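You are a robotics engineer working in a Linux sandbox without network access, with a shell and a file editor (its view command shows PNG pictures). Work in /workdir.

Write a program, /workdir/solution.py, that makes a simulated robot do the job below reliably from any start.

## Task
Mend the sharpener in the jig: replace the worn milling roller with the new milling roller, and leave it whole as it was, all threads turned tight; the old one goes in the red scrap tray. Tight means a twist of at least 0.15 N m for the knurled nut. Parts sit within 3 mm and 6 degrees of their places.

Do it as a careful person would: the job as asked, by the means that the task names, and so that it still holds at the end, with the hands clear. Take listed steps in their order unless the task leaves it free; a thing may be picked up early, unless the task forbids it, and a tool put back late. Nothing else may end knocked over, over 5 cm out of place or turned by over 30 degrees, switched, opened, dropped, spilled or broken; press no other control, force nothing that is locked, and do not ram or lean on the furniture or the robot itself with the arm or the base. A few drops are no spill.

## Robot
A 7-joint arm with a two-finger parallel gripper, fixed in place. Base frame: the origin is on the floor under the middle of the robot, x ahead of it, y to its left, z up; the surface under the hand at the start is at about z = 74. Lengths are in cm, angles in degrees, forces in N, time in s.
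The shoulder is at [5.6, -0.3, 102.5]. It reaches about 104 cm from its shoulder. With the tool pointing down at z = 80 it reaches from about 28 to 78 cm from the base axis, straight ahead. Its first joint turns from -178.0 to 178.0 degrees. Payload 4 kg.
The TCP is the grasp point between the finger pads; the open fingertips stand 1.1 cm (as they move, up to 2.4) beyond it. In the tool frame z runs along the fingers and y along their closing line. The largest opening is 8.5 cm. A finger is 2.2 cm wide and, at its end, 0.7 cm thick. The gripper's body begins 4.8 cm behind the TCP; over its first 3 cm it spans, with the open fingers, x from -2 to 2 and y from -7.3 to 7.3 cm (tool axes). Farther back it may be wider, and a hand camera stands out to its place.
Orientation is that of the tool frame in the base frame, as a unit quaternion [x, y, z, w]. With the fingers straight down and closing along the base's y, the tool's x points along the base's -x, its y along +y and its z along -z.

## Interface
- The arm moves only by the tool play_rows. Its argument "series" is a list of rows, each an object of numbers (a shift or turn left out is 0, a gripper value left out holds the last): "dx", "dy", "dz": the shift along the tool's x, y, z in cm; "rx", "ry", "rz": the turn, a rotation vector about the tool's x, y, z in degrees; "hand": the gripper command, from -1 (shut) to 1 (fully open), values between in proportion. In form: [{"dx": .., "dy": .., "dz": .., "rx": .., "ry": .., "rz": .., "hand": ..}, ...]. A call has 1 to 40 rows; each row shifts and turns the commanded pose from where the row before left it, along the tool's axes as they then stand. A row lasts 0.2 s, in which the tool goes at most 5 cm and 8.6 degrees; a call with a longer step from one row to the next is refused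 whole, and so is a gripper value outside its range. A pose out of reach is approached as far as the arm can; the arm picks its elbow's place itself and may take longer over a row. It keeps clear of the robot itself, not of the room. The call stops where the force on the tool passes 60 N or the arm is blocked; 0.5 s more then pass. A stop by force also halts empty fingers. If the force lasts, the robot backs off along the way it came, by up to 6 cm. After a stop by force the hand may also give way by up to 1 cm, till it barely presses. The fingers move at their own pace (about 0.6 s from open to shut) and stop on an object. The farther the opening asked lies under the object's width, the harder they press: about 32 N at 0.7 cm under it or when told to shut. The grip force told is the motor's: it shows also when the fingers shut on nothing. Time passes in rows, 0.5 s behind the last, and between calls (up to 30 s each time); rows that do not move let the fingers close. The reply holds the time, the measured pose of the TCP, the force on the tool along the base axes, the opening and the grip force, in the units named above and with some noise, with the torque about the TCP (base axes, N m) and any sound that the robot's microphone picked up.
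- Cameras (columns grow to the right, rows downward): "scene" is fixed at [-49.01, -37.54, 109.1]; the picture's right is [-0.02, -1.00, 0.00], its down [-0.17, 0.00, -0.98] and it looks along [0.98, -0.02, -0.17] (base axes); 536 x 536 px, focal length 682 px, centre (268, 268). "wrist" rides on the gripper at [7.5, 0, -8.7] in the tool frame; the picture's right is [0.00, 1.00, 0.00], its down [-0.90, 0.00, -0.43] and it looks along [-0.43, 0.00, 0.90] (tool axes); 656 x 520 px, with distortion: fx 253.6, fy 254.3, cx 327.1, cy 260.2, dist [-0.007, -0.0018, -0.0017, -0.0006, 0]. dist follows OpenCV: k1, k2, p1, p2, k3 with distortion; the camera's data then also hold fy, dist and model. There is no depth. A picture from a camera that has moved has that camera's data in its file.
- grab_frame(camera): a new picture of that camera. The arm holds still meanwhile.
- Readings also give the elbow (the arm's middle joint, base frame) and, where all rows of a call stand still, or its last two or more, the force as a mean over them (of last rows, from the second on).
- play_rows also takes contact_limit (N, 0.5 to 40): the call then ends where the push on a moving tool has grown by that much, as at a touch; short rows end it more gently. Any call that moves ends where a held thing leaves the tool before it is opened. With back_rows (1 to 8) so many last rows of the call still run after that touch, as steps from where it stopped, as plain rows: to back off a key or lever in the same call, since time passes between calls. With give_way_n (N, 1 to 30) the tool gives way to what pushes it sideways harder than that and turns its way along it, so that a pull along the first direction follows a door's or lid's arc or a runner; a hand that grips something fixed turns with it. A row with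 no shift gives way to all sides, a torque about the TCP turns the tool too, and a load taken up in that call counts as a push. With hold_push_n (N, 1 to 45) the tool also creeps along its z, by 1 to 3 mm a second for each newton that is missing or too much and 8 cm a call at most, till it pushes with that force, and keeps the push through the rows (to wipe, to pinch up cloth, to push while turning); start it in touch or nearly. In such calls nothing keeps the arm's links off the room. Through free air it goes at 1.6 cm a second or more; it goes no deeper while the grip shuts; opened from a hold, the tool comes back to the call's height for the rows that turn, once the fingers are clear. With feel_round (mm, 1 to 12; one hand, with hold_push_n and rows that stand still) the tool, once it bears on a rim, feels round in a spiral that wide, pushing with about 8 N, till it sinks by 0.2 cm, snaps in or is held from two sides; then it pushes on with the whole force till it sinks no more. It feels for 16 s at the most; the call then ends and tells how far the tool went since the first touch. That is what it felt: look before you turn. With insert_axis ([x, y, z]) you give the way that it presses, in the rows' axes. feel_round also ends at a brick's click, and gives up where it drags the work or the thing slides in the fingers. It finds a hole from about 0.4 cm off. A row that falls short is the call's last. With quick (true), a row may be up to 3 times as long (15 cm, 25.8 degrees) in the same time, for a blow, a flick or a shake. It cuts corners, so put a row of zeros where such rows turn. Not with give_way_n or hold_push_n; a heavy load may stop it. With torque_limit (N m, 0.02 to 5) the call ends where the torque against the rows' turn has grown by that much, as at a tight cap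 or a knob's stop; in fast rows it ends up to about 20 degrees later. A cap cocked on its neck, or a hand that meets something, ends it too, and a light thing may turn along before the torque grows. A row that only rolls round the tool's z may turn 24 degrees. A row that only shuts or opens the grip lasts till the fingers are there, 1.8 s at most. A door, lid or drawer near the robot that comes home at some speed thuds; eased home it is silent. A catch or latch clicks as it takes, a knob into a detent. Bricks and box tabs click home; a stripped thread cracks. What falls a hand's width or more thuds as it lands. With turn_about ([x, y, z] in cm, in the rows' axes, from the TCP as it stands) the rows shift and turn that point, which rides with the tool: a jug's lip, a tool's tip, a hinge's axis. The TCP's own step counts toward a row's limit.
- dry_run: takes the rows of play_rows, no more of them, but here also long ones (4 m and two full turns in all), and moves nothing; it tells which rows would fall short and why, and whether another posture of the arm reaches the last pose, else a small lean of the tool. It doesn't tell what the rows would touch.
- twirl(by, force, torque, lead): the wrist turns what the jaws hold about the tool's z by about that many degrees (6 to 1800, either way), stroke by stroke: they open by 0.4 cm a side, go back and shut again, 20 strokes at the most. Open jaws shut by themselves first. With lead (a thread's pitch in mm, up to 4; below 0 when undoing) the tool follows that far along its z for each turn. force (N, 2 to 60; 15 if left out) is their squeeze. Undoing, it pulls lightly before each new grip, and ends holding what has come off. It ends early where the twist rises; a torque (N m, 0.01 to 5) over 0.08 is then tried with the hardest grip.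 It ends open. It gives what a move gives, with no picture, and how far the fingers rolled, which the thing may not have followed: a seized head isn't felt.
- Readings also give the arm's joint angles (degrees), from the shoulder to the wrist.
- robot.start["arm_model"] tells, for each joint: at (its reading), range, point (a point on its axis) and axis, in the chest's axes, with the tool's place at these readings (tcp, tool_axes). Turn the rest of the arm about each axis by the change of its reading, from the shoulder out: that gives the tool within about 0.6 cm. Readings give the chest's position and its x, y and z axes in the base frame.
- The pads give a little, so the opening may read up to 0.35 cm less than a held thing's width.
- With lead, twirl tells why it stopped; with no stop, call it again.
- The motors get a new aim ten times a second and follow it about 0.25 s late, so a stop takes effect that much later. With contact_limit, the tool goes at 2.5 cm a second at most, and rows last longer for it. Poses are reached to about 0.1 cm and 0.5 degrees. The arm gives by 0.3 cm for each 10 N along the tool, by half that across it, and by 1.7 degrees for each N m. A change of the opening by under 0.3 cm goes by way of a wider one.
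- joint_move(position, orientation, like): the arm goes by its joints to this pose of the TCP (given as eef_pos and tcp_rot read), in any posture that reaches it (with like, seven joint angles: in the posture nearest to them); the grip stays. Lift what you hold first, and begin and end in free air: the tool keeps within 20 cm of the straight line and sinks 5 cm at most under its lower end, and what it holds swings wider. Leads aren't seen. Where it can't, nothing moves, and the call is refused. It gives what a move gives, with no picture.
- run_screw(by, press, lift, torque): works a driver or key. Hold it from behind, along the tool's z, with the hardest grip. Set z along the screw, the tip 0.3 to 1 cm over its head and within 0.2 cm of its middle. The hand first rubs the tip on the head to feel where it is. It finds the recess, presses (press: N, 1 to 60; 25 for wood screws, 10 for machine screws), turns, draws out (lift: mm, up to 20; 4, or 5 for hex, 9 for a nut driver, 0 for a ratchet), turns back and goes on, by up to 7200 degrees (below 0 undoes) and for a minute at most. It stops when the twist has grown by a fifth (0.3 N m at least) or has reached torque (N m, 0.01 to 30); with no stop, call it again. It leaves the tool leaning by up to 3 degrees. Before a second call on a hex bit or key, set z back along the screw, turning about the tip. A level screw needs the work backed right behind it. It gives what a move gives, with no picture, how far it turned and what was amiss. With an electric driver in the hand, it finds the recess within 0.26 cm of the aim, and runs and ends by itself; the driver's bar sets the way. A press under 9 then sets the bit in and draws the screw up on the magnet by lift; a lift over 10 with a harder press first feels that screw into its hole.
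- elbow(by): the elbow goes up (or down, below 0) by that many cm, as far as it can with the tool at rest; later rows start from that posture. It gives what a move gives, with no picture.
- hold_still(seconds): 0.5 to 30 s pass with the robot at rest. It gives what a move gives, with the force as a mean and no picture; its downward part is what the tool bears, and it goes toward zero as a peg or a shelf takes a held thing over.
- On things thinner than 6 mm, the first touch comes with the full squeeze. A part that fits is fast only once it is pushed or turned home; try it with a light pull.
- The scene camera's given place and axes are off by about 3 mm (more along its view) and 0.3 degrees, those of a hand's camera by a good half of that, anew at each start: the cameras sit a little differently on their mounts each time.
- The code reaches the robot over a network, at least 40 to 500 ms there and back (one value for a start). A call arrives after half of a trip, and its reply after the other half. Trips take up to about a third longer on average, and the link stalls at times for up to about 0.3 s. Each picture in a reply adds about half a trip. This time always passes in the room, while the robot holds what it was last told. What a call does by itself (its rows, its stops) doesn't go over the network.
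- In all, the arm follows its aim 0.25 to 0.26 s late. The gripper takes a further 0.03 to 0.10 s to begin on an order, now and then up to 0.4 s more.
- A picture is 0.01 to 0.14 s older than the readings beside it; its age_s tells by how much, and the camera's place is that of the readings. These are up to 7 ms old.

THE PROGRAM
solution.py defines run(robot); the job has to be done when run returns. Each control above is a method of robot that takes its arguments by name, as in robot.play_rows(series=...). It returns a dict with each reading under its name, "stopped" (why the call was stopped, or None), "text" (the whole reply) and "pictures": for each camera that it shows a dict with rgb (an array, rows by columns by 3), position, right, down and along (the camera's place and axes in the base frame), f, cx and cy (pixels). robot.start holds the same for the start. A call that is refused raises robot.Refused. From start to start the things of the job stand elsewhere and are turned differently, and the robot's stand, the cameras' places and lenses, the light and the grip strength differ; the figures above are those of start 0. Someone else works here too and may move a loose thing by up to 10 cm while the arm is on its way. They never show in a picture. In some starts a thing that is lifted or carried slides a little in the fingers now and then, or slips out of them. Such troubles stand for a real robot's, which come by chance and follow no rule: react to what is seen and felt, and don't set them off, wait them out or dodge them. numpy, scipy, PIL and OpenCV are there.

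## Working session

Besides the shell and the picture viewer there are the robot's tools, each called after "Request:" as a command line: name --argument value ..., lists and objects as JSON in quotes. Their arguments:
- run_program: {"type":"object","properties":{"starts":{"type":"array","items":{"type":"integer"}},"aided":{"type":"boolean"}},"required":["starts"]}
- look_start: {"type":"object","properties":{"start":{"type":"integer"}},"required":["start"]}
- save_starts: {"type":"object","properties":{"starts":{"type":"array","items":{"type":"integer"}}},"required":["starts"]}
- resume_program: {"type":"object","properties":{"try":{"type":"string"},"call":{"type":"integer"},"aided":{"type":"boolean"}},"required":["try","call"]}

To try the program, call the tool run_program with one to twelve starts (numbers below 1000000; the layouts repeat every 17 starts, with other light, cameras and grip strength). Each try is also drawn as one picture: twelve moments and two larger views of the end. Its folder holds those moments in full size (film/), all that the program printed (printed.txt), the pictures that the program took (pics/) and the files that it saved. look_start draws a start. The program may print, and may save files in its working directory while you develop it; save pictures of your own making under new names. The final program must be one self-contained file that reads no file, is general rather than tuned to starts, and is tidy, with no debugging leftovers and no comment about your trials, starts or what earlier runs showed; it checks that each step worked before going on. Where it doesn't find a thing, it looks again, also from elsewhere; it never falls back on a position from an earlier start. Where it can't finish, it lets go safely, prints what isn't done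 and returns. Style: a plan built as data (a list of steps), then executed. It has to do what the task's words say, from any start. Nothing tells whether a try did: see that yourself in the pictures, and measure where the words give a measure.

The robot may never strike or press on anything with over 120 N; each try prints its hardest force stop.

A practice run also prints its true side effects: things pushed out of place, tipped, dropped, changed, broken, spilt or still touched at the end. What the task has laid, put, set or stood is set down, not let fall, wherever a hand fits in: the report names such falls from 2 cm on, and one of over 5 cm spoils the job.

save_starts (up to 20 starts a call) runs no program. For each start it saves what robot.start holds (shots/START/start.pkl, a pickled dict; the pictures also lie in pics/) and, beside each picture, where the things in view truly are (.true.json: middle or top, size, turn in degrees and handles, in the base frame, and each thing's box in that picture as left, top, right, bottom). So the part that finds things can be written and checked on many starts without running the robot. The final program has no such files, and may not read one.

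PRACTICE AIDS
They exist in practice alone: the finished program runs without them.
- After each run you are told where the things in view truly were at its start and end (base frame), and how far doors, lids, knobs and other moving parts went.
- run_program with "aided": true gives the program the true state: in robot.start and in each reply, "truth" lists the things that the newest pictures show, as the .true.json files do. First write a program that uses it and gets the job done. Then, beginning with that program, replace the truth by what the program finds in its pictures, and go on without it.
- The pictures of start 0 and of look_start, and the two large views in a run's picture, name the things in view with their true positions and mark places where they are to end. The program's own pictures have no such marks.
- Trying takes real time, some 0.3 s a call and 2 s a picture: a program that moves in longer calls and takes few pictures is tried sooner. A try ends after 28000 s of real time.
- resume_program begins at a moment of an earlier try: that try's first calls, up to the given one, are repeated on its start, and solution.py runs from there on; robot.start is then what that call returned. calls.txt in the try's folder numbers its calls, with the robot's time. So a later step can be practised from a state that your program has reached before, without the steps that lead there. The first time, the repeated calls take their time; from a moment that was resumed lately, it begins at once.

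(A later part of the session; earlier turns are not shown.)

```bash
cd /workdir; ls; ls src dev; wc -l src/*.py; cat dev/build.sh; cat src/00_head.py src/10_geometry.py src/20_things.py
```

```text
__pycache__
dev
pics
runs
shots
solution.py
src
start0
dev:
build.sh
core.py
d1.py
d2.py
dims.py
e1.py
e2.py
lg.sh
lib0.py
mont.py
pp.sh
replay.py
resume.py
stress.py
sub.py
t1.py
t2.py
t3.py
t4.py
t5.py
t6.py
t7.py
t8.py
trace.py

src:
00_head.py
10_geometry.py
20_things.py
30_vision.py
40_arm.py
50_bench.py
55_handling.py
60_steps.py
   24 src/00_head.py
  194 src/10_geometry.py
  113 src/20_things.py
  226 src/30_vision.py
  181 src/40_arm.py
  213 src/50_bench.py
  279 src/55_handling.py
  261 src/60_steps.py
 1491 total
#!/bin/bash
# build.sh [extra dev files...]  ("final" for the plain program)
cd /workdir
if [ "$1" = final ]; then cat src/[0-9]*.py > solution.py; else cat src/[0-9]*.py dev/trace.py "$@" > solution.py; fi
python -m py_compile solution.py && wc -l solution.py
"""Replace the worn milling roller of the sharpener that stands in the jig.

Every thing is described by a few prisms. Their edges are fitted to the wrist camera's pictures,
on the table as well as between the fingers. The job is the list PLAN; each of its steps looks
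where its part is, brings it to its goal and checks the result. A step that goes wrong starts
over from whatever is then seen.

Lengths are in cm and angles in degrees; a pose is a 4 x 4 matrix in the base frame.
"""
from collections import namedtuple
from functools import lru_cache
from itertools import islice, product

import cv2
import numpy as np
from scipy import ndimage
from scipy.spatial.transform import Rotation

UP = np.array([0.0, 0.0, 1.0])


class Trouble(Exception):
    """A step went wrong in a way that a fresh attempt may cure."""


# ---------------------------------------------------------------------------------------------
# Poses and shapes
# ---------------------------------------------------------------------------------------------

def shift(x=0.0, y=0.0, z=0.0):
    pose = np.eye(4)
    pose[:3, 3] = x, y, z
    return pose


def turn(x=0.0, y=0.0, z=0.0):
    """The pose that turns by a rotation vector."""
    pose = np.eye(4)
    pose[:3, :3] = cv2.Rodrigues(np.radians([x, y, z]).astype(float))[0]
    return pose


def nudge(step):
    return shift(*step[:3]) @ turn(*step[3:6])


def inverse(pose):
    return np.linalg.inv(pose)


def apply(pose, points):
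    return np.asarray(points, float) @ pose[:3, :3].T + pose[:3, 3]


def placed(pose, position):
    """The same orientation at another position."""
    pose = pose.copy()
    pose[:3, 3] = position
    return pose


def raised(pose, height):
    return shift(z=height) @ pose


def pivoted(pose, frame, step):
    """The pose after a motion that is given in another frame."""
    return frame @ nudge(step) @ inverse(frame) @ pose


def rotation_of(pose):
    return Rotation.from_matrix(pose[:3, :3]).as_rotvec(degrees=True)


def heading(vector):
    return np.degrees(np.arctan2(vector[1], vector[0]))


def yaw_of(pose):
    return heading(pose[:3, 0])


def tilt_of(pose):
    return np.degrees(np.arccos(np.clip(pose[2, 2], -1, 1)))


def wrap(angle, period=360.0):
    return (angle + period / 2) % period - period / 2


def within(pose, goal, distance, angle):
    error = inverse(goal) @ pose
    return np.linalg.norm(error[:3, 3]) < distance and np.linalg.norm(rotation_of(error)) < angle


def apart(one, other):
    """Level distance between two poses."""
    return np.linalg.norm(one[:2, 3] - other[:2, 3])


def unit(vectors):
    return vectors / np.maximum(np.linalg.norm(vectors, axis=-1, keepdims=True), 1e-9)


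def grid(*axes):
    return np.array(list(product(*axes)), float)


def around(extent, step):
    """Evenly spaced values on both sides of 0."""
    return step * np.arange(-round(extent / step), round(extent / step) + 1)


# An upright prism over a rectangle with half sides a, b and corner radius r, centred at x, y.
# A "solid" shows edges and fills room, a "shell" only shows edges, a "bulk" only fills room, and
# a "hole" shows its rims and takes room away.
Prism = namedtuple("Prism", "a b r z0 z1 x y role", defaults=(0.0, 0.0, "solid"))


def cylinder(r, z0, z1, x=0.0, y=0.0, role="solid"):
    return Prism(r, r, r, z0, z1, x, y, role)


def outline(prism, step):
    """Points round a prism's base, and the outward normals there."""
    points, normals = [], []
    arc = int(np.clip(round(prism.r * 1.6 / step), 4, 12)) if prism.r > 0.1 else 0
    a, b = prism.a - prism.r, prism.b - prism.r
    corners = np.array([[a, b], [-a, b], [-a, -b], [a, -b], [a, b]])
    for k in range(4):
        side = round(np.linalg.norm(corners[k + 1] - corners[k]) / step)
        angles = np.r_[(np.arange(arc) + 0.5) / max(arc, 1), np.ones(side)]
        share = np.r_[np.zeros(arc), (np.arange(side) + 0.5) / max(side, 1)]
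        normal = np.c_[np.cos((k + angles) * np.pi / 2), np.sin((k + angles) * np.pi / 2)]
        points.append(corners[k] + np.outer(share, corners[k + 1] - corners[k]) + prism.r * normal)
        normals.append(normal)
    return np.vstack(points) + [prism.x, prism.y], np.vstack(normals)


class Shape:
    """A rigid thing made of prisms, in its own frame."""

    def __init__(self, *prisms, step=0.3):
        self.prisms, self.step = prisms, step
        self.outlines = [outline(prism, step) for prism in prisms]
        self.sizes = np.array([(prism._replace(z1=99) if prism.role == "hole" else prism)[:7] for prism in prisms])
        self.filled = np.array([prism.role in ("solid", "bulk") for prism in prisms])
        self.hollow = np.array([prism.role == "hole" for prism in prisms])
        self.skin = np.vstack([
            np.c_[points, np.full(len(points), z)]
            for prism, (points, _) in zip(prisms, self.outlines) if prism.role != "hole"
            for z in np.linspace(prism.z0, prism.z1, 2 + int((prism.z1 - prism.z0) / 2 / step))])
        self.middle = (self.skin.min(0) + self.skin.max(0)) / 2
        self.radius = np.linalg.norm(self.skin - self.middle, axis=1).max()

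    def distance(self, points):
        """Signed distance of points from the shape."""
        a, b, r, z0, z1, x, y = self.sizes.T
        u = np.abs(points[..., 0, None] - x) - (a - r)
        v = np.abs(points[..., 1, None] - y) - (b - r)
        side = np.hypot(np.maximum(u, 0), np.maximum(v, 0)) + np.minimum(np.maximum(u, v), 0) - r
        end = np.maximum(z0 - points[..., 2, None], points[..., 2, None] - z1)
        outside = np.hypot(np.maximum(side, 0), np.maximum(end, 0))
        each = outside + np.minimum(np.maximum(side, end), 0)
        return np.maximum(each[..., self.filled].min(-1), -each[..., self.hollow].min(-1, initial=np.inf))

    def hides(self, points, eye):
        """Which points the shape hides from the eye."""
        rays = unit(eye - points)
        nearest = np.einsum("ij,ij->i", self.middle - points, rays)
        miss = np.linalg.norm(points + nearest[:, None] * rays - self.middle, axis=1)
        travel = np.maximum(nearest - self.radius, 0.08)
        end = np.minimum(nearest + self.radius, np.linalg.norm(eye - points, axis=1))
        hidden = np.zeros(len(points), bool)
        going = np.flatnonzero((miss < self.radius) & (travel < end))
        while len(going):
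            gap = self.distance(points[going] + travel[going, None] * rays[going])
            hidden[going] = gap < -0.012
            travel[going] += np.maximum(gap, 0.12)
            going = going[~hidden[going] & (travel[going] < end[going])]
        return hidden

    def edges(self, eye):
        """Points on the edges that show from the eye, and the tangents there."""
        found = []
        for prism, (points, normals) in zip(self.prisms, self.outlines):
            if prism.role == "bulk":
                continue
            facing = np.einsum("ij,ij->i", normals, eye[:2] - points) > 0
            tangents = np.c_[-normals[:, 1], normals[:, 0], np.zeros(len(points))]
            for z, in_view in ((prism.z1, eye[2] > prism.z1), (prism.z0, eye[2] < prism.z0)):
                shown = in_view | (facing & (prism.role != "hole"))
                found.append((np.c_[points, np.full(len(points), z)][shown], tangents[shown]))
            if prism.role != "hole":
                count = max(2, round((prism.z1 - prism.z0) / self.step))
                heights = prism.z0 + (np.arange(count) + 0.5) / count * (prism.z1 - prism.z0)
                for k in np.flatnonzero(facing != np.roll(facing, 1)):
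                    graze = np.tile((points[k] + points[k - 1]) / 2, (count, 1))
                    found.append((np.c_[graze, heights], np.tile(UP, (count, 1))))
        points, tangents = (np.vstack(part) for part in zip(*found))
        shown = ~self.hides(points, eye)
        return points[shown], tangents[shown]


def bottom(shape, pose):
    return apply(pose, shape.skin)[:, 2].min()


def gap_between(shape, pose, others):
    """The least distance of a shape from other (shape, pose) pairs; below 0 where they overlap."""
    skin, gap = apply(pose, shape.skin), 5.0
    for other, at in others:
        local = apply(inverse(at), skin)
        local = local[np.linalg.norm(local - other.middle, axis=1) < other.radius + gap]
        if len(local):
            theirs = apply(inverse(pose) @ at, other.skin)
            gap = min(gap, other.distance(local).min(), shape.distance(theirs).min())
    return gap


# ---------------------------------------------------------------------------------------------
# The things of the job, and the hand
# ---------------------------------------------------------------------------------------------

STUD_X, STUD_TOP = 4.0, 14.2
PIN_Y, PIN_TOP = 1.1, 10.8
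STUD_HOLES = [(-STUD_X, 0.0), (STUD_X, 0.0)]

JIG = Shape(Prism(7.8, 5.2, 0, 0, 0.8), Prism(6.0, 3.9, 0.3, 0.8, 2.8), step=0.4)
BODY = Shape(Prism(4.8, 2.7, 0.8, 0.9, 6.0, role="bulk"), cylinder(2.0, 6.0, 6.7),
             *[Prism(0.8, 2.7, 0.8, 2.8, 10.9, x) for x, _ in STUD_HOLES],
             *[cylinder(0.28, 10.9, STUD_TOP, x) for x, _ in STUD_HOLES],
             *[Prism(3.2, 0.1, 0, 10.7, 10.9, 0, y, "bulk") for y in (-2.5, 2.5)])
RING = Shape(Prism(4.9, 2.9, 0.8, 0, 0.8), cylinder(1.9, 0, 0.8, role="hole"),
             *[cylinder(0.33, 0, 0.8, x, role="hole") for x, _ in STUD_HOLES])
TOP = Shape(Prism(4.9, 2.9, 0.8, 0, 1.4), cylinder(1.38, 1.4, 2.6), cylinder(0.78, 0, 2.6, role="hole"),
            *[cylinder(0.33, 0, 1.4, x, role="hole") for x, _ in STUD_HOLES])
NUT = Shape(cylinder(0.68, 0, 1.25), cylinder(1.28, 1.25, 2.4), cylinder(0.32, 0, 2.4, role="hole"), step=0.2)
ROLLER = Shape(cylinder(0.7, 0, 5.0), cylinder(0.55, 5.0, 5.8), cylinder(0.73, 4.85, 5.15, role="bulk"), step=0.2)
HOLDER = Shape(Prism(3.0, 3.0, 0, 0, 1.4), cylinder(0.17, 1.4, 3.2, role="bulk"))
TRAY = Shape(Prism(6.5, 5.0, 0.9, 0.5, 2.7, role="shell"), Prism(6.2, 4.7, 0.7, 0.4, 2.7, role="hole"),
             Prism(6.2, 4.7, 0.7, 0, 0.4, role="bulk"),
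             *[Prism(0.14, 4.3, 0, 0, 2.7, x, 0, "bulk") for x in (-6.35, 6.35)],
             *[Prism(5.8, 0.14, 0, 0, 2.7, 0, y, "bulk") for y in (-4.85, 4.85)], step=0.4)

CARRIER, BOSS_TOP, HOLDER_SEAT, TRAY_FLOOR, TRAY_INSIDE = 6.7, 2.6, 1.4, 0.4, (6.8, 5.3)
RING_HOME, TOP_HOME = shift(z=10.9), shift(z=11.7)
ROLLER_HOMES = [shift(0, y, CARRIER) for y in (-PIN_Y, PIN_Y)]
NUT_HOMES = [shift(x, y, 13.1) for x, y in STUD_HOLES]
PITCH, THREAD_LENGTH = 0.1, 0.6
SHARPENER = Shape(*[prism._replace(x=prism.x + at[0, 3], z0=prism.z0 + at[2, 3], z1=prism.z1 + at[2, 3])
                    for shape, at in [(JIG, np.eye(4)), (TOP, TOP_HOME), *[(NUT, at) for at in NUT_HOMES]]
                    for prism in shape.prisms], Prism(4.8, 2.7, 0.8, 0.9, 11.7, role="bulk"), step=0.4)

# Where the fingers take a part: its width there, the height of the grip on a standing and on a
# lying part, how far the tips reach past it, and the shifts along the part that are worth trying.
Grip = namedtuple("Grip", "width height waist bite shifts")

# period: the turn after which it looks the same (0 if round); rests: the tilts at which it comes
# to rest; warmth, lightness: the ranges of its colour; proof: the support that its edges must find.
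Kind = namedtuple("Kind", "shape period rests warmth lightness proof grip", defaults=(None,))

GREY, ANY = (-0.3, 0.25), (0.0, 2.0)
SHARPENER_KIND = Kind(SHARPENER, 180, (0,), (-1, 1), ANY, 0.35)
JIG_KIND, BODY_KIND = SHARPENER_KIND._replace(shape=JIG), SHARPENER_KIND._replace(shape=BODY)
TRAY_KIND = Kind(TRAY, 180, (0,), (0.35, 1), ANY, 0.5)
HOLDER_KIND = Kind(HOLDER, 90, (0,), (0.2, 0.7), ANY, 0.5)
NUT_KIND = Kind(NUT, 0, (0, 65, 90, 180), GREY, (0, 0.65), 0.45, Grip(2.55, 1.85, 1.8, 0.5, (0,)))
TOP_KIND = Kind(TOP, 180, (0, 90, 180), GREY, (0.4, 2), 0.5, Grip(5.8, 0.7, 0.7, 0.52, (0, -1.5, 1.5, -3, 3)))
RING_KIND = Kind(RING, 180, (0,), GREY, (0.25, 2), 0.5, Grip(5.8, 0.4, 0.4, 0.28, (0, -1.5, 1.5, -3, 3)))
WORN_KIND = Kind(ROLLER, 0, (0, 90, 180), (0.3, 1), ANY, 0.4, Grip(1.38, 5.0, 3.4, 0.6, (0,)))
NEW_KIND = WORN_KIND._replace(warmth=(-0.4, 0.55))


class Thing:
    """A thing of the job, and where it was last seen.

    Its home is its pose on the sharpener's body; its stand is where it best waits on the table:
    so far beside the jig, away from the tray, and so far ahead of it.
    """

    def __init__(self, name, kind, home=None, stand=(10, -11)):
        self.name, self.kind, self.shape, self.home, self.stand = name, kind, kind.shape, home, stand
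        self.pose = None
        self.mounted = False

    @property
    def middle(self):
        return apply(self.pose, self.shape.middle)


def orientations(kind, tilts):
    """Orientations that cover all the ways in which a thing can lie at these tilts."""
    fine = np.degrees(0.8 / kind.shape.radius)
    spins = np.arange(0, kind.period, fine) if kind.period else [0]
    for tilt in tilts:
        count = max(1, round(360 * np.sin(np.radians(tilt)) / max(fine, 25 if kind.period else 0)))
        for bearing, spin in product(np.arange(count) * 360 / count, spins):
            yield turn(z=bearing) @ turn(y=tilt) @ turn(z=spin - bearing)


def likest(kind, pose, former):
    """Of the poses in which a thing looks the same, the one nearest to a former pose."""
    spin = yaw_of(inverse(pose) @ former)
    return pose @ turn(z=kind.period * round(spin / kind.period) if kind.period else 0)


def resting(shape, orientation, point):
    """The pose in which a shape's middle is over a point and its lowest spot is level with it."""
    middle = apply(orientation, shape.middle)
    return placed(orientation, point - [middle[0], middle[1], bottom(shape, orientation)])


FULL_OPENING = 8.5
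WRIST = Shape(cylinder(4.3, -31, -7.3), Prism(1.5, 2.0, 0, -10.8, -6.6, -3.9),
              Prism(1.9, 1.7, 0, -10.5, -6.8, 7.5), Prism(2.4, 5.0, 0, -14.6, -11.5, 5.5), step=1.0)


def fingertip(opening):
    """How far the fingertips stand beyond the TCP; they swing forward as they close."""
    return np.sqrt(5.71 ** 2 - (opening / 2 - 0.54) ** 2) - 3.24


@lru_cache(maxsize=32)
def fingers(opening):
    """Pads, links and palm in the tool frame."""
    tip, half = fingertip(opening), opening / 2
    return Shape(Prism(2.0, 5.5 + 0.22 * opening, 0, -8.0, -4.8),
                 *[Prism(1.1, 0.37, 0, tip - 3.8, tip, 0, side * (half + 0.37)) for side in (-1, 1)],
                 *[Prism(1.5, 0.7, 0, tip - 5.0, tip - 3.0, 0, side * (half + 1.2)) for side in (-1, 1)],
                 *[Prism(2.0, 2.1, 0, -4.8, tip - 4.0, 0, side * (0.7 * half + 2.3)) for side in (-1, 1)], step=0.5)
```

```bash
cd /workdir; cat src/30_vision.py src/40_arm.py
```

```text
# ---------------------------------------------------------------------------------------------
# Seeing
# ---------------------------------------------------------------------------------------------

FAINTEST_EDGE = 0.015
DIRECTIONS = 8
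MOUNT_SPREAD, FIXED = (0.2, 0.2, 0.3, 0.25, 0.25, 0.25), (1e-4,) * 6
REACHES = (6, 4, 2.5, 1.5)     # pixels within which edges are sought, round by round

# Placed shapes that move as one, the frame that they move in, and how far they may be off in it.
Group = namedtuple("Group", "members frame spread")


def camera_pose(picture):
    left, _, right = np.linalg.svd(np.array([picture["right"], picture["down"], picture["along"]]).T)
    pose = shift(*picture["position"])
    pose[:3, :3] = left @ right
    return pose


def sample(image, pixels):
    pixels = pixels.astype(np.float32)
    return cv2.remap(image, pixels[..., 0], pixels[..., 1], cv2.INTER_LINEAR, borderMode=cv2.BORDER_REPLICATE)


def edge_strength(dx, dy, nx, ny):
    """How much more the colour changes across a line with this normal than along it."""
    return np.sqrt(np.mean((dx * nx + dy * ny) ** 2, -1)) - np.sqrt(np.mean((dx * ny - dy * nx) ** 2, -1))


class View:
    """A picture of the wrist camera, with the places of camera and fingers."""

    def __init__(self, picture, mount, correction, opening):
        self.picture = picture
        self.tool = camera_pose(picture) @ inverse(mount)
        self.camera = camera_pose(picture) @ correction
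        self.fingers = fingers(opening)
        self.colour = cv2.GaussianBlur(picture["rgb"].astype(np.float32), (0, 0), 0.7)
        level = cv2.GaussianBlur(self.colour.mean(2), (0, 0), 3)[..., None] + 30
        self.dx = cv2.Sobel(self.colour, -1, 1, 0, scale=1 / 8) / level
        self.dy = cv2.Sobel(self.colour, -1, 0, 1, scale=1 / 8) / level
        self.size = np.array(self.colour.shape[1::-1])
        self.areas = None

    def project(self, points):
        local = apply(inverse(self.camera), points)
        depth = np.maximum(local[..., 2], 0.5)
        x, y = np.clip(local[..., 0] / depth, -3, 3), np.clip(local[..., 1] / depth, -3, 3)
        lens, square = self.picture, x * x + y * y
        k1, k2, p1, p2, _ = lens.get("dist", np.zeros(5))
        gain = 1 + square * (k1 + k2 * square) + 2 * p1 * y + 2 * p2 * x
        return np.stack([lens["f"] * (x * gain + p2 * square) + lens["cx"],
                         lens.get("fy", lens["f"]) * (y * gain + p1 * square) + lens["cy"]], -1)

    def scale_at(self, point):
        """Pixels for each cm."""
        return self.picture["f"] / np.linalg.norm(point - self.camera[:3, 3])

    def shows(self, points, others):
        """Which points lie in the picture, hidden neither by the fingers nor by the others."""
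        pixels = self.project(points)
        shown = np.all((pixels > 4) & (pixels < self.size - 5), axis=1)
        for shape, pose in [(self.fingers, self.tool), *others]:
            back = inverse(pose)
            shown[shown] = ~shape.hides(apply(back, points[shown]), apply(back, self.camera[:3, 3]))
        return shown

    def edges(self, shape, pose, others=None):
        """Points on a placed shape's edges and their normals in the picture; with others, those that show."""
        points, tangents = shape.edges(apply(inverse(pose), self.camera[:3, 3]))
        points, tangents = apply(pose, points), tangents @ pose[:3, :3].T
        along = self.project(points + 0.05 * tangents) - self.project(points)
        shown = np.linalg.norm(along, axis=1) > 0.04
        if others is not None:
            shown &= self.shows(points, others)
        return points[shown], unit(along[shown, ::-1] * [1, -1])

    def match(self, points, normals, reach):
        """How many pixels along its normal the picture's edge lies from each point; nan for none."""
        if not len(points):
            return np.zeros(0)
        steps = np.arange(-reach - 0.5, reach + 0.6, 0.5)
        pixels = self.project(points)[:, None] + steps[:, None] * normals[:, None]
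        nx, ny = normals.T[:, :, None, None]
        dx, dy = sample(self.dx, pixels), sample(self.dy, pixels)
        slope = np.sqrt(np.mean((dx * nx + dy * ny) ** 2, -1))
        before, here, after = slope[:, :-2], slope[:, 1:-1], slope[:, 2:]
        strength = edge_strength(dx, dy, nx, ny)[:, 1:-1]
        peaks = (here >= before) & (here > after) & (strength > FAINTEST_EDGE)
        merit = peaks * np.sqrt(np.abs(strength)) / (1 + (steps[1:-1] / reach) ** 2)
        best = np.arange(len(points)), merit.argmax(1)
        bend = np.minimum(before[best] - 2 * here[best] + after[best], -1e-9)
        offsets = steps[1:-1][best[1]] + 0.25 * (before[best] - after[best]) / bend
        return np.where(peaks[best], offsets, np.nan)

    def edge_maps(self, others, slack):
        """For each direction, how near each pixel is to an edge that the others don't account for."""
        unknown = np.ones(self.size[::-1], np.uint8)
        for prism, (points, _) in zip(self.fingers.prisms, self.fingers.outlines):
            corners = np.vstack([np.c_[points, np.full(len(points), z)] for z in (prism.z0, prism.z1)])
            cv2.fillConvexPoly(unknown, cv2.convexHull(self.project(apply(self.tool, corners)).astype(np.int32)), 0)
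        for index, other in enumerate(others):
            points, normals = self.edges(*other, without(others, index))
            for pixel, along in zip(self.project(points), 2.5 * normals[:, ::-1] * [1, -1]):
                cv2.line(unknown, np.rint(pixel - along).astype(int), np.rint(pixel + along).astype(int), 0, 2)
        unknown[[0, -1]] = unknown[:, [0, -1]] = 0
        disc = cv2.getStructuringElement(cv2.MORPH_ELLIPSE, (2 * slack + 1,) * 2)
        maps = []
        for angle in np.arange(DIRECTIONS) * np.pi / DIRECTIONS:
            strength = edge_strength(self.dx, self.dy, np.float32(np.cos(angle)), np.float32(np.sin(angle)))
            strength = np.clip(strength / FAINTEST_EDGE - 0.6, 0, None)
            maps.append(cv2.dilate(unknown * strength / (1 + strength), disc))
        return maps - 0.7 * np.mean(maps, 0)

    def plain_areas(self, points):
        """For each point, the number of the edgeless area of the picture in which it lies; 0 on an edge."""
        if self.areas is None:
            self.areas = ndimage.label(np.hypot(self.dx, self.dy).max(2) < 3 * FAINTEST_EDGE)[0]
        columns, rows = np.clip(np.rint(self.project(points)), 0, self.size - 1).astype(int).T
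        return self.areas[rows, columns]

    def levers(self, frame, points, normals):
        """Pixels that the points move along their normals for each of a frame's six small motions."""
        here = self.project(points)
        pull = np.stack([np.sum((self.project(points + 0.01 * axis) - here) * normals, 1) / 0.01
                         for axis in frame[:3, :3].T], 1)
        return np.c_[pull, np.radians(np.cross(apply(inverse(frame), points), pull))]


def without(items, index):
    return items[:index] + items[index + 1:]


def best_first(rated):
    return sorted(rated, key=lambda pair: -pair[0])


def fit(views, groups, others, reaches=REACHES, mount_spread=FIXED):
    """Move groups, and the camera on its mount, till the edges lie on those of the pictures.

    Returns each group's motion and the camera's; the views keep the latter.
    """
    spread = np.concatenate([group.spread for group in groups] + [mount_spread])
    state = np.zeros(len(spread))
    cameras = [view.camera for view in views]
    motions = [np.eye(4)] * len(groups)
    owners = [k for k, group in enumerate(groups) for _ in group.members]
    for reach in reaches:
        members = [(shape, motion @ pose) for group, motion in zip(groups, motions) for shape, pose in group.members]
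        levers, offsets = [], []
        for view, (index, k) in product(views, enumerate(owners)):
            points, normals = view.edges(*members[index], without(members, index) + others)
            found = view.match(points, normals, reach)
            points, normals = points[np.isfinite(found)], normals[np.isfinite(found)]
            lever = np.zeros((len(points), len(state)))
            lever[:, 6 * k:6 * k + 6] = view.levers(groups[k].frame @ shift(*state[6 * k:6 * k + 3]), points, normals)
            lever[:, -6:] = -view.levers(view.camera, points, normals)
            levers.append(lever)
            offsets.append(found[np.isfinite(found)])
        levers, offsets = np.vstack(levers), np.concatenate(offsets)
        step = np.zeros(len(state))
        for width in np.geomspace(reach, max(reach / 4, 0.4), 8):
            weighted = levers.T / (1 + ((offsets - levers @ step) / width) ** 2)
            step = np.linalg.solve(weighted @ levers + np.diag(spread ** -2.0), weighted @ offsets - state / spread ** 2)
        state += step
        motions = [group.frame @ nudge(state[6 * k:]) @ inverse(group.frame) for k, group in enumerate(groups)]
        for view, camera in zip(views, cameras):
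            view.camera = camera @ nudge(state[-6:])
    return motions, nudge(state[-6:])


def fitted(views, shape, pose, frame, spread, others, reaches=REACHES):
    """The pose of a single shape, fitted to the pictures."""
    return fit(views, [Group([(shape, pose)], frame, spread)], others, reaches)[0][0] @ pose


def support(views, shape, pose, others):
    """The share of a placed shape's visible edges that the pictures bear out."""
    found = np.concatenate([view.match(*view.edges(shape, pose, others), 1.5) for view in views])
    found = np.nan_to_num(found, nan=9.0)
    return np.sum(1 / (1 + found ** 4)) / max(len(found), 20 * len(views))


def tone(views, shape, pose, others):
    """The colour at a placed shape: its warmth (red over blue), and its lightness beside the table's."""
    colours = []
    for view in views:
        points = apply(pose, shape.middle + 0.85 * (shape.skin - shape.middle))
        points = points[view.shows(points, others)]
        if len(points):
            colours.append(sample(view.colour, view.project(points)[None])[0] / np.percentile(view.colour, 80))
    if not colours:
        return np.nan, np.nan
    red, green, blue = np.vstack(colours).T
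    return np.median((red - blue) / (red + blue + 0.05)), np.median(green)


def scan(views, shape, turns, centres, shifts, others, count):
    """The likeliest poses of a shape that rests, in one of some orientations, near one of some points."""
    maps = [view.edge_maps(others, max(1, round(0.25 * view.scale_at(np.mean(centres, 0))))) for view in views]
    rated = []
    for orientation, centre in product(list(turns), centres):
        pose, scores = resting(shape, orientation, centre), 0
        for view, edge_map in zip(views, maps):
            points, normals = view.edges(shape, pose)
            some = slice(None, None, 1 + len(points) // 80)
            columns, rows = np.clip(np.rint(view.project(points[some] + shifts[:, None])), 0, view.size - 1).astype(int).T
            directions = np.rint(np.arctan2(normals[some, 1], normals[some, 0]) / np.pi * DIRECTIONS).astype(int)
            scores = scores + edge_map[directions[:, None] % DIRECTIONS, rows, columns].mean(0)
        rated.append((scores.max(), shift(*shifts[scores.argmax()]) @ pose))
    return [pose for _, pose in best_first(rated)[:count]]


def red_spot(picture, height):
    """Where the largest red patch of a picture lies at a height, or None."""
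    red, green, blue = cv2.GaussianBlur(picture["rgb"], (0, 0), 1).astype(float).transpose(2, 0, 1)
    labels, count = ndimage.label(red > 2.4 * np.maximum(green, blue) + 15)
    if count == 0:
        return None
    row, column = np.argwhere(labels == 1 + np.bincount(labels.ravel())[1:].argmax()).mean(0)
    camera = camera_pose(picture)
    ray = camera[:3, :3] @ [column - picture["cx"], row - picture["cy"], picture["f"]]
    return camera[:3, 3] + ray * (height - camera[2, 3]) / ray[2] if ray[2] < 0 else None


# ---------------------------------------------------------------------------------------------
# The arm
# ---------------------------------------------------------------------------------------------

DOWN = turn(x=180)
ROW_KEYS = ("dx", "dy", "dz", "rx", "ry", "rz")
ROW_TURN, ROW_ROLL, CALL_ROWS = 8.0, 24.0, 40
FAST, STEADY, CAREFUL, SLOW = 4.0, 1.0, 0.4, 0.12     # cm for each row
TOUCH, BUMP = 3.0, 7.0                                # N
YIELD = 0.05                                          # cm for each N
MOST_TWIST = 160
SQUEEZE = 1.0


def split(tool):
    """A tool's orientation as a lean from straight down (a rotation vector) and a yaw."""
    lean = unit(np.cross(-UP, tool[:3, 2])) * (180 - tilt_of(tool))
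    return lean, yaw_of(turn(*-lean) @ tool)


def rows_along(poses):
    steps = [inverse(here) @ there for here, there in zip(poses, poses[1:])]
    return [dict(zip(ROW_KEYS, map(float, [*step[:3, 3], *rotation_of(step)]))) for step in steps]


class Arm:
    """The robot's arm, moved by poses. Its aim is the commanded pose, from which rows go on."""

    def __init__(self, robot):
        self.robot, self.reading = robot, robot.start
        self.aim = self.pose
        self.load = None
        self.mount = inverse(self.pose) @ camera_pose(robot.start["pictures"]["wrist"])
        self.correction = np.eye(4)
        joints = robot.start["arm_model"]["point"] @ np.array(robot.start["chest axes"]) + robot.start["chest position"]
        self.base, self.shoulder, elbow, wrist = joints[[0, 1, 3, 5]]
        self.hand_length = np.linalg.norm(wrist - self.pose[:3, 3])
        self.span = np.linalg.norm(elbow - self.shoulder) + np.linalg.norm(wrist - elbow)

    @property
    def pose(self):
        pose = shift(*self.reading["eef_pos"])
        pose[:3, :3] = Rotation.from_quat(self.reading["tcp_rot"]).as_matrix()
        return pose

    @property
    def opening(self):
        return self.reading["width"]

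    @property
    def side(self):
        """To which side the tool is twisted: 1 or -1."""
        return np.copysign(1, self.twist(self.aim))

    def wrist(self, tool):
        return tool[:3, 3] - self.hand_length * tool[:3, 2]

    def bearing(self, point):
        return heading(point - self.base)

    def twist(self, tool):
        """How far the camera's side of the tool is turned from facing outward."""
        return wrap(split(tool)[1] - self.bearing(self.wrist(tool)))

    def reaches(self, tool):
        stretch = np.linalg.norm(self.wrist(tool) - self.shoulder) / self.span
        return 0.44 < stretch < 0.985 and abs(self.twist(tool)) < MOST_TWIST

    def can_pass(self, *goals):
        """Whether the joints allow the way through these poses, as a dry run tells."""
        poses = [self.aim]
        for goal in goals:
            poses += self.path(poses[-1], goal, FAST)[::-3][::-1]
        return "would fall short" not in self.robot.dry_run(series=rows_along(poses)[:CALL_ROWS])

    def strain(self, tool):
        """A cost that prefers the tool upright, with wrist and camera on the robot's side."""
        outward = unit((tool[:3, 3] - self.base) * [1, 1, 0])
        return ((180 - tilt_of(tool)) ** 2 / 30 + 60 * max(0, -tool[:3, 2] @ outward)
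                + abs(abs(self.twist(tool)) - 135) / 30)

    def path(self, start, goal, step):
        """Poses along the straight way to a goal, turning the way round that the wrist allows."""
        (lean, yaw), (final_lean, final_yaw) = split(start), split(goal)
        swing = wrap(final_yaw - yaw)
        if abs(swing) > 10:
            swing = self.twist(goal) - self.twist(start)
            swing += wrap(self.bearing(self.wrist(goal)) - self.bearing(self.wrist(start)))
        way = goal[:3, 3] - start[:3, 3]
        turning = np.hypot(swing, np.linalg.norm(final_lean - lean))
        count = 1 + int(max(np.linalg.norm(way) / step, turning / ROW_TURN))
        return [placed(turn(*lean + share * (final_lean - lean)) @ turn(z=yaw + share * swing) @ DOWN,
                       start[:3, 3] + share * way) for share in np.linspace(0, 1, count + 1)]

    def play(self, rows, **limits):
        """Play rows; tells whether one of the limits ended them."""
        for first in range(0, len(rows), CALL_ROWS):
            self.reading = self.robot.play_rows(series=rows[first:first + CALL_ROWS], **limits)
            if self.reading["stopped"]:
                self.aim = self.pose
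                break
        stopped = self.reading["stopped"] or ""
        if self.load and ("left the tool" in stopped or self.opening < self.load - 0.65 * SQUEEZE):
            self.load = None
            raise Trouble("the part slipped out of the fingers")
        if stopped and not limits:
            raise Trouble(f"the arm was stopped: {stopped}")
        return bool(stopped)

    def follow(self, poses, **limits):
        self.aim = poses[-1]
        stopped = self.play(rows_along(poses), **limits)
        if not within(self.pose, self.aim, 1.2, 6):
            self.aim = self.pose
            raise Trouble("the arm fell short of its way")
        return stopped

    def move(self, goal, step=FAST):
        self.follow(self.path(self.aim, goal, step))

    def feel(self, goal, step, force):
        """Go toward a pose till the push on the tool grows by a force; tells whether it did."""
        poses = self.path(self.aim, goal, step)
        touched = self.follow(poses, contact_limit=force)
        if touched:
            way = unit(goal[:3, 3] - poses[0][:3, 3])
            nearest = min(poses, key=lambda pose: np.linalg.norm(pose[:3, 3] - self.pose[:3, 3]))
            self.aim = shift(*way * (way @ (self.pose - nearest)[:3, 3])) @ nearest
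        return touched

    def pause(self, then=()):
        """Go on through some poses and stand still; gives the mean force on the tool."""
        poses = [self.aim, *then]
        self.follow(poses + poses[-1:] * 3)
        return np.array(self.reading["mean force"])

    def settle(self, goal, tolerance=0.06):
        """Get to a pose in free air, taking up what the arm falls short of its aim."""
        for _ in range(4):
            if within(self.pose, goal, tolerance, 6 * tolerance):
                return
            lag = inverse(self.aim) @ self.pose
            self.aim = self.aim @ nudge(0.6 * np.r_[lag[:3, 3], rotation_of(lag)])
            self.move(goal, CAREFUL)

    def push(self, goal, step, force):
        """Go to a pose, on through brief knocks, unless a lasting force stands against it; tells whether one does."""
        free, way, reached = self.pause(), unit((goal - self.aim)[:3, 3]), -np.inf
        while way @ (goal - self.aim)[:3, 3] > 0 and self.feel(goal, step, force):
            felt = self.pause([shift(*force * YIELD * way) @ self.aim]) - free
            before, reached = reached, way @ self.pose[:3, 3]
            if -felt @ way > 0.6 * force or np.linalg.norm(felt) > force + BUMP or reached < before + 0.03:
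                return True
        return (free - self.pause()) @ way > 0.6 * force

    def wiggle(self, point, size=0.16):
        """Rub what the tool holds round and twist it to and fro about the plumb line through a point."""
        phase = np.linspace(0, 8 * np.pi, 37)
        steps = np.c_[np.cos(phase), np.sin(phase), np.zeros((len(phase), 3)), 8 * np.sin(1.6 * phase)]
        steps *= size * np.sqrt(np.abs(np.sin(phase / 8)))[:, None]
        self.pause([pivoted(raised(self.aim, -0.1), shift(*point), step) for step in steps])

    def roll(self, angle, lead=0.0, step=ROW_ROLL, **limits):
        """Turn the upright tool anticlockwise as seen from above, rising by the lead for each turn."""
        angles = np.linspace(0, angle, 2 + int(abs(angle) / step - 1e-6))
        return self.follow([self.aim @ shift(z=-lead * at / 360) @ turn(z=-at) for at in angles], **limits)

    def open(self, opening):
        self.load = None
        self.play([{"hand": float(np.clip(2 * opening / FULL_OPENING - 1, -1, 1))}])

    def close_on(self, width):
        self.open(width - SQUEEZE)
        if abs(self.opening - width + 0.1) > 0.45:
            raise Trouble("the fingers didn't close on the part")

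    def look(self):
        picture = self.robot.grab_frame(camera="wrist")["pictures"]["wrist"]
        return View(picture, self.mount, self.correction, self.opening)
```

```bash
cd /workdir; cat src/50_bench.py
```

```text
# ---------------------------------------------------------------------------------------------
# The bench: where things are
# ---------------------------------------------------------------------------------------------

NOMINAL_TABLE = 74.0
TRAVEL_HEIGHT, OVERVIEW_HEIGHT = 20.0, 32.0
CARRY_HEIGHT, CLEARANCE = 3.2, 1.2
CELL, CELLS = 0.4, 300
DEEPEST_VANTAGE = 8.0
SURE, TRUST, OVERLAP = 0.72, 0.15, 0.45
FREE_SPREAD = (0.4, 0.4, 0.4, 8, 8, 8)
UPRIGHT_SPREAD = (0.4, 0.4, 0.4, 1e-3, 1e-3, 8)
LEVEL_SPREAD = (0.3, 0.3, 1e-3, 1e-3, 1e-3, 3)


class Bench:
    """The things on the table, and the ways of finding them."""

    def __init__(self, robot):
        self.arm = Arm(robot)
        self.table = NOMINAL_TABLE
        self.jig, self.body = Thing("jig", JIG_KIND), Thing("body", BODY_KIND, np.eye(4))
        self.tray, self.holder = Thing("scrap tray", TRAY_KIND), Thing("roller holder", HOLDER_KIND)
        self.things = {thing.name: thing for thing in (
            self.jig, self.body, self.tray, self.holder,
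            Thing("first nut", NUT_KIND, NUT_HOMES[0], (26, -8)), Thing("second nut", NUT_KIND, NUT_HOMES[1], (26, -2)),
            Thing("top", TOP_KIND, TOP_HOME, (16, -10)), Thing("ring gear", RING_KIND, RING_HOME, (16, 0)),
            Thing("worn roller", WORN_KIND), Thing("new roller", NEW_KIND))}
        self.held = self.hold = self.overview = self.views = None

    def others(self, *things):
        """The placed shapes of all known things but these."""
        if self.held:
            self.held.pose = self.arm.pose @ self.hold
        return [(thing.shape, thing.pose) for thing in self.things.values()
                if thing.pose is not None and thing not in things]

    def mount(self, part):
        part.pose, part.mounted = self.body.pose @ part.home, True

    def above(self, tool):
        """The tool raised into the free air over all things."""
        return raised(tool, max(self.table + TRAVEL_HEIGHT - tool[2, 3], 0))

    def travel(self, goal):
        """Bring the empty hand to a pose by way of the free air, and feel the way down."""
        for tool in (self.arm.aim, goal):
            above = self.above(tool)
            if not np.allclose(above, self.arm.aim, atol=0.02):
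                self.arm.move(above)
        if above[2, 3] > goal[2, 3] + 0.05 and self.arm.feel(goal, CAREFUL, BUMP):
            raise Trouble("something is in the way")

    def lifts(self, tools):
        """How far each tool pose must be raised for the hand and its load to pass over all things."""
        def cells(points):
            return tuple(np.clip((points - self.jig.middle)[:, :2] / CELL + CELLS / 2, 0, CELLS - 1).astype(int).T)

        relief = np.full((CELLS, CELLS), self.table + CARRY_HEIGHT)
        points = np.vstack([apply(pose, shape.skin) for shape, pose in self.others(self.held)])
        np.maximum.at(relief, cells(points), points[:, 2] + CLEARANCE)
        relief = ndimage.maximum_filter(relief, 1 + 2 * round(CLEARANCE / CELL))
        skin = np.vstack([WRIST.skin, fingers(self.arm.opening).skin, apply(self.hold, self.held.shape.skin)])
        return np.array([np.max(relief[cells(points)] - points[:, 2]) for points in (apply(tool, skin) for tool in tools)])

    def carry(self, goal):
        """Bring the held part to a pose, slowly and no higher than it must go, so that a slip does little harm."""
        arm = self.arm
        tools = arm.path(arm.aim, goal, STEADY)
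        heights = np.array([tool[2, 3] for tool in tools]) + self.lifts(tools)
        heights[[0, -1]] = np.maximum(heights[[0, -1]], [arm.aim[2, 3], goal[2, 3]])
        heights = ndimage.maximum_filter1d(heights, 3)
        heights = np.minimum(np.maximum.accumulate(heights), np.maximum.accumulate(heights[::-1])[::-1])
        poses = [arm.aim]
        for tool in [raised(tool, height - tool[2, 3]) for tool, height in zip(tools, heights)] + [goal]:
            poses += arm.path(poses[-1], tool, 2 * STEADY)[1:]
        if arm.follow(poses, contact_limit=BUMP):
            raise Trouble(f"something is in the way of the {self.held.name}")

    def vantage(self, point, twist, height, back=3.0):
        """The upright tool at a height over the table with a point in view, drawn in to where it is safe."""
        home = placed(np.eye(4), self.arm.base) @ turn(z=self.arm.bearing(point)) @ shift(x=50)
        for share in np.linspace(0, 1, 21):
            spot = np.r_[(point + share * (home[:3, 3] - point))[:2], self.table + height]
            if self.jig.pose is not None:
                spot = spot - self.jig.pose[:3, 1] * max(apply(inverse(self.jig.pose), spot)[1] - DEEPEST_VANTAGE, 0)
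            tool = shift(*spot) @ turn(z=self.arm.bearing(spot) + twist) @ DOWN @ shift(x=-back)
            if self.arm.reaches(tool):
                return tool
        raise Trouble("there is no place to look from")

    def look_from(self, tool):
        self.travel(tool)
        return self.arm.look()

    def look_at(self, point):
        """Two views of a point, from either side."""
        twists = (70 * self.arm.side, -70 * self.arm.side)
        self.views = [self.look_from(self.vantage(point, twist, TRAVEL_HEIGHT)) for twist in twists]
        return self.views

    def look_over(self, point):
        """A wide view round a point."""
        return self.look_from(self.vantage(point, 145 * self.arm.side, OVERVIEW_HEIGHT, back=0))

    def examine(self, views, mount_spread=FIXED):
        """Fit the jig, and the body with all that is mounted on it, to the views."""
        teams = [[self.jig], [thing for thing in self.things.values() if thing.mounted]]
        groups = [Group([(thing.shape, thing.pose) for thing in team], team[0].pose, LEVEL_SPREAD) for team in teams]
        motions, correction = fit(views, groups, self.others(*teams[0], *teams[1]), mount_spread=mount_spread)
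        for team, motion in zip(teams, motions):
            for thing in team:
                thing.pose = motion @ thing.pose
        self.arm.correction = self.arm.correction @ correction
        if apart(self.jig.pose, self.body.pose) > 0.5:
            raise Trouble("the sharpener doesn't sit in its jig")

    def floors(self, pose):
        """The heights of the level surfaces on which a thing at this pose may stand."""
        yield self.table
        for base, reach, height in ((self.holder, 2.5, HOLDER_SEAT), (self.tray, 5.0, TRAY_FLOOR), (self.body, 2.0, CARRIER)):
            if base.pose is not None and apart(base.pose, pose) < reach:
                yield base.pose[2, 3] + height

    def refine(self, thing, views, pose, others):
        """A thing's pose as fitted to the views; if it is about upright on a level surface, then exactly so."""
        def fit_about_middle(start, spread, reaches):
            return fitted(views, thing.shape, start, shift(*apply(start, thing.shape.middle)), spread, others, reaches)

        free = FREE_SPREAD if thing.kind.grip else UPRIGHT_SPREAD if thing.shape is SHARPENER else LEVEL_SPREAD
        pose = fit_about_middle(pose, free if len(views) > 1 else LEVEL_SPREAD, REACHES)
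        for floor in self.floors(pose):
            if tilt_of(pose) < np.degrees(0.3 / thing.shape.radius) and abs(pose[2, 3] - floor) < 0.35:
                upright = shift(*apply(pose, thing.shape.middle)[:2], floor) @ turn(z=yaw_of(pose))
                return fit_about_middle(upright, LEVEL_SPREAD, REACHES[2:])
        sunk = self.table - bottom(thing.shape, pose)
        if thing.kind.grip and sunk > 0:
            return fit_about_middle(raised(pose, sunk), LEVEL_SPREAD, REACHES[2:])
        return pose

    def credible(self, thing, views, pose, others):
        """Whether a thing at this pose has its colour, rests on something, and is neither its twin nor a part inside another."""
        warmth, lightness = tone(views, thing.shape, pose, others)
        middle, skin = apply(pose, thing.shape.middle), apply(pose, thing.shape.skin)
        return (thing.kind.warmth[0] < warmth < thing.kind.warmth[1]
                and thing.kind.lightness[0] < lightness < thing.kind.lightness[1]
                and all(np.linalg.norm(middle - apply(at, shape.middle)) > 1 for shape, at in others if shape is thing.shape)
                and all(shape.distance(apply(inverse(at), skin)).min() > -OVERLAP for shape, at in others if thing.kind.grip)
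                and (skin[:, 2].min() < self.table + 0.7 or gap_between(thing.shape, pose, others) < 0.7))

    def rate(self, thing, views, guesses):
        """Refine guesses at a thing's pose; gives (support, pose) for the credible ones, the best first."""
        others = self.others(thing)
        poses = [self.refine(thing, views, guess, others) for guess in guesses]
        return best_first((support(views, thing.shape, pose, others), pose) for pose in poses
                          if self.credible(thing, views, pose, others))

    def recognise(self, thing, views, point, guesses=()):
        """Seek a thing near a point, at any height and tilt if need be; tells whether it was found."""
        rated = self.rate(thing, views, guesses)
        if not rated or rated[0][0] < SURE:
            others = self.others(thing)
            flat = np.r_[point[:2], self.table]
            guesses = scan(views, thing.shape, orientations(thing.kind, thing.kind.rests), [flat],
                           grid(around(5, 0.33), around(5, 0.33), [0]), others, 4)
            heights = [apply(pose, shape.skin)[:, 2].max() for shape, pose in others
                       if shape.distance(apply(inverse(pose), [flat + UP * z for z in range(16)])).min() < 1 + thing.shape.radius]
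            if thing.kind.grip and heights:
                guesses += scan(views, thing.shape, orientations(thing.kind, (0, 15, 30)),
                                [flat + UP * z for z in np.arange(1.6, max(heights) - self.table + 2, 3.6)],
                                grid(around(2.4, 0.4), around(2.4, 0.4), around(1.2, 0.6)), others, 6)
            expected = rated[0][0] + TRUST if rated and rated[0][0] >= thing.kind.proof else 0
            rated = [rival for rival in self.rate(thing, views, guesses) if rival[0] > expected] or rated
        if not rated or rated[0][0] < thing.kind.proof:
            return False
        thing.pose = rated[0][1] if thing.pose is None else likest(thing.kind, rated[0][1], thing.pose)
        return True

    def search(self, thing, point):
        """Seek a thing all round a point, from one place after another."""
        outward = turn(z=self.arm.bearing(point))
        for offset in ((0, 0, 0), (-14, 0, 0), (0, 20, 0), (0, -20, 0), (-14, 35, 0)):
            view = self.look_over(point + apply(outward, offset))
            tiles = np.r_[view.tool[:2, 3], self.table] + grid(around(30, 12), around(30, 12), [0])
            guesses = scan([view], thing.shape, orientations(thing.kind, thing.kind.rests), tiles,
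                           grid(around(6, 0.5), around(6, 0.5), [0]), self.others(thing), 10)
            for score, guess in self.rate(thing, [view], guesses)[:2]:
                middle = apply(guess, thing.shape.middle)
                if score > 0.8 * thing.kind.proof and self.recognise(thing, self.look_at(middle), middle, [guess]):
                    return
            if not any(offset) and thing.kind.grip:
                for base in (self.body, self.holder, self.tray):
                    if self.recognise(thing, self.look_at(base.middle), base.middle):
                        return
        raise Trouble(f"the {thing.name} is nowhere to be seen")

    def locate(self, thing):
        """Look where a thing is now; if it has moved, look again at its new place."""
        for base in (self.holder, self.tray):
            if thing.kind.grip and apart(base.pose, thing.pose) < 3:
                before = base.pose
                self.locate(base)
                thing.pose = base.pose @ inverse(before) @ thing.pose
        if thing.mounted:
            return self.examine(self.look_at(self.body.middle))
        for _ in range(2):
            point = thing.middle
            if not self.recognise(thing, self.look_at(point), point, [thing.pose]):
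                return self.search(thing, point)
            if np.linalg.norm((thing.middle - point)[:2]) < 2.5:
                return
```

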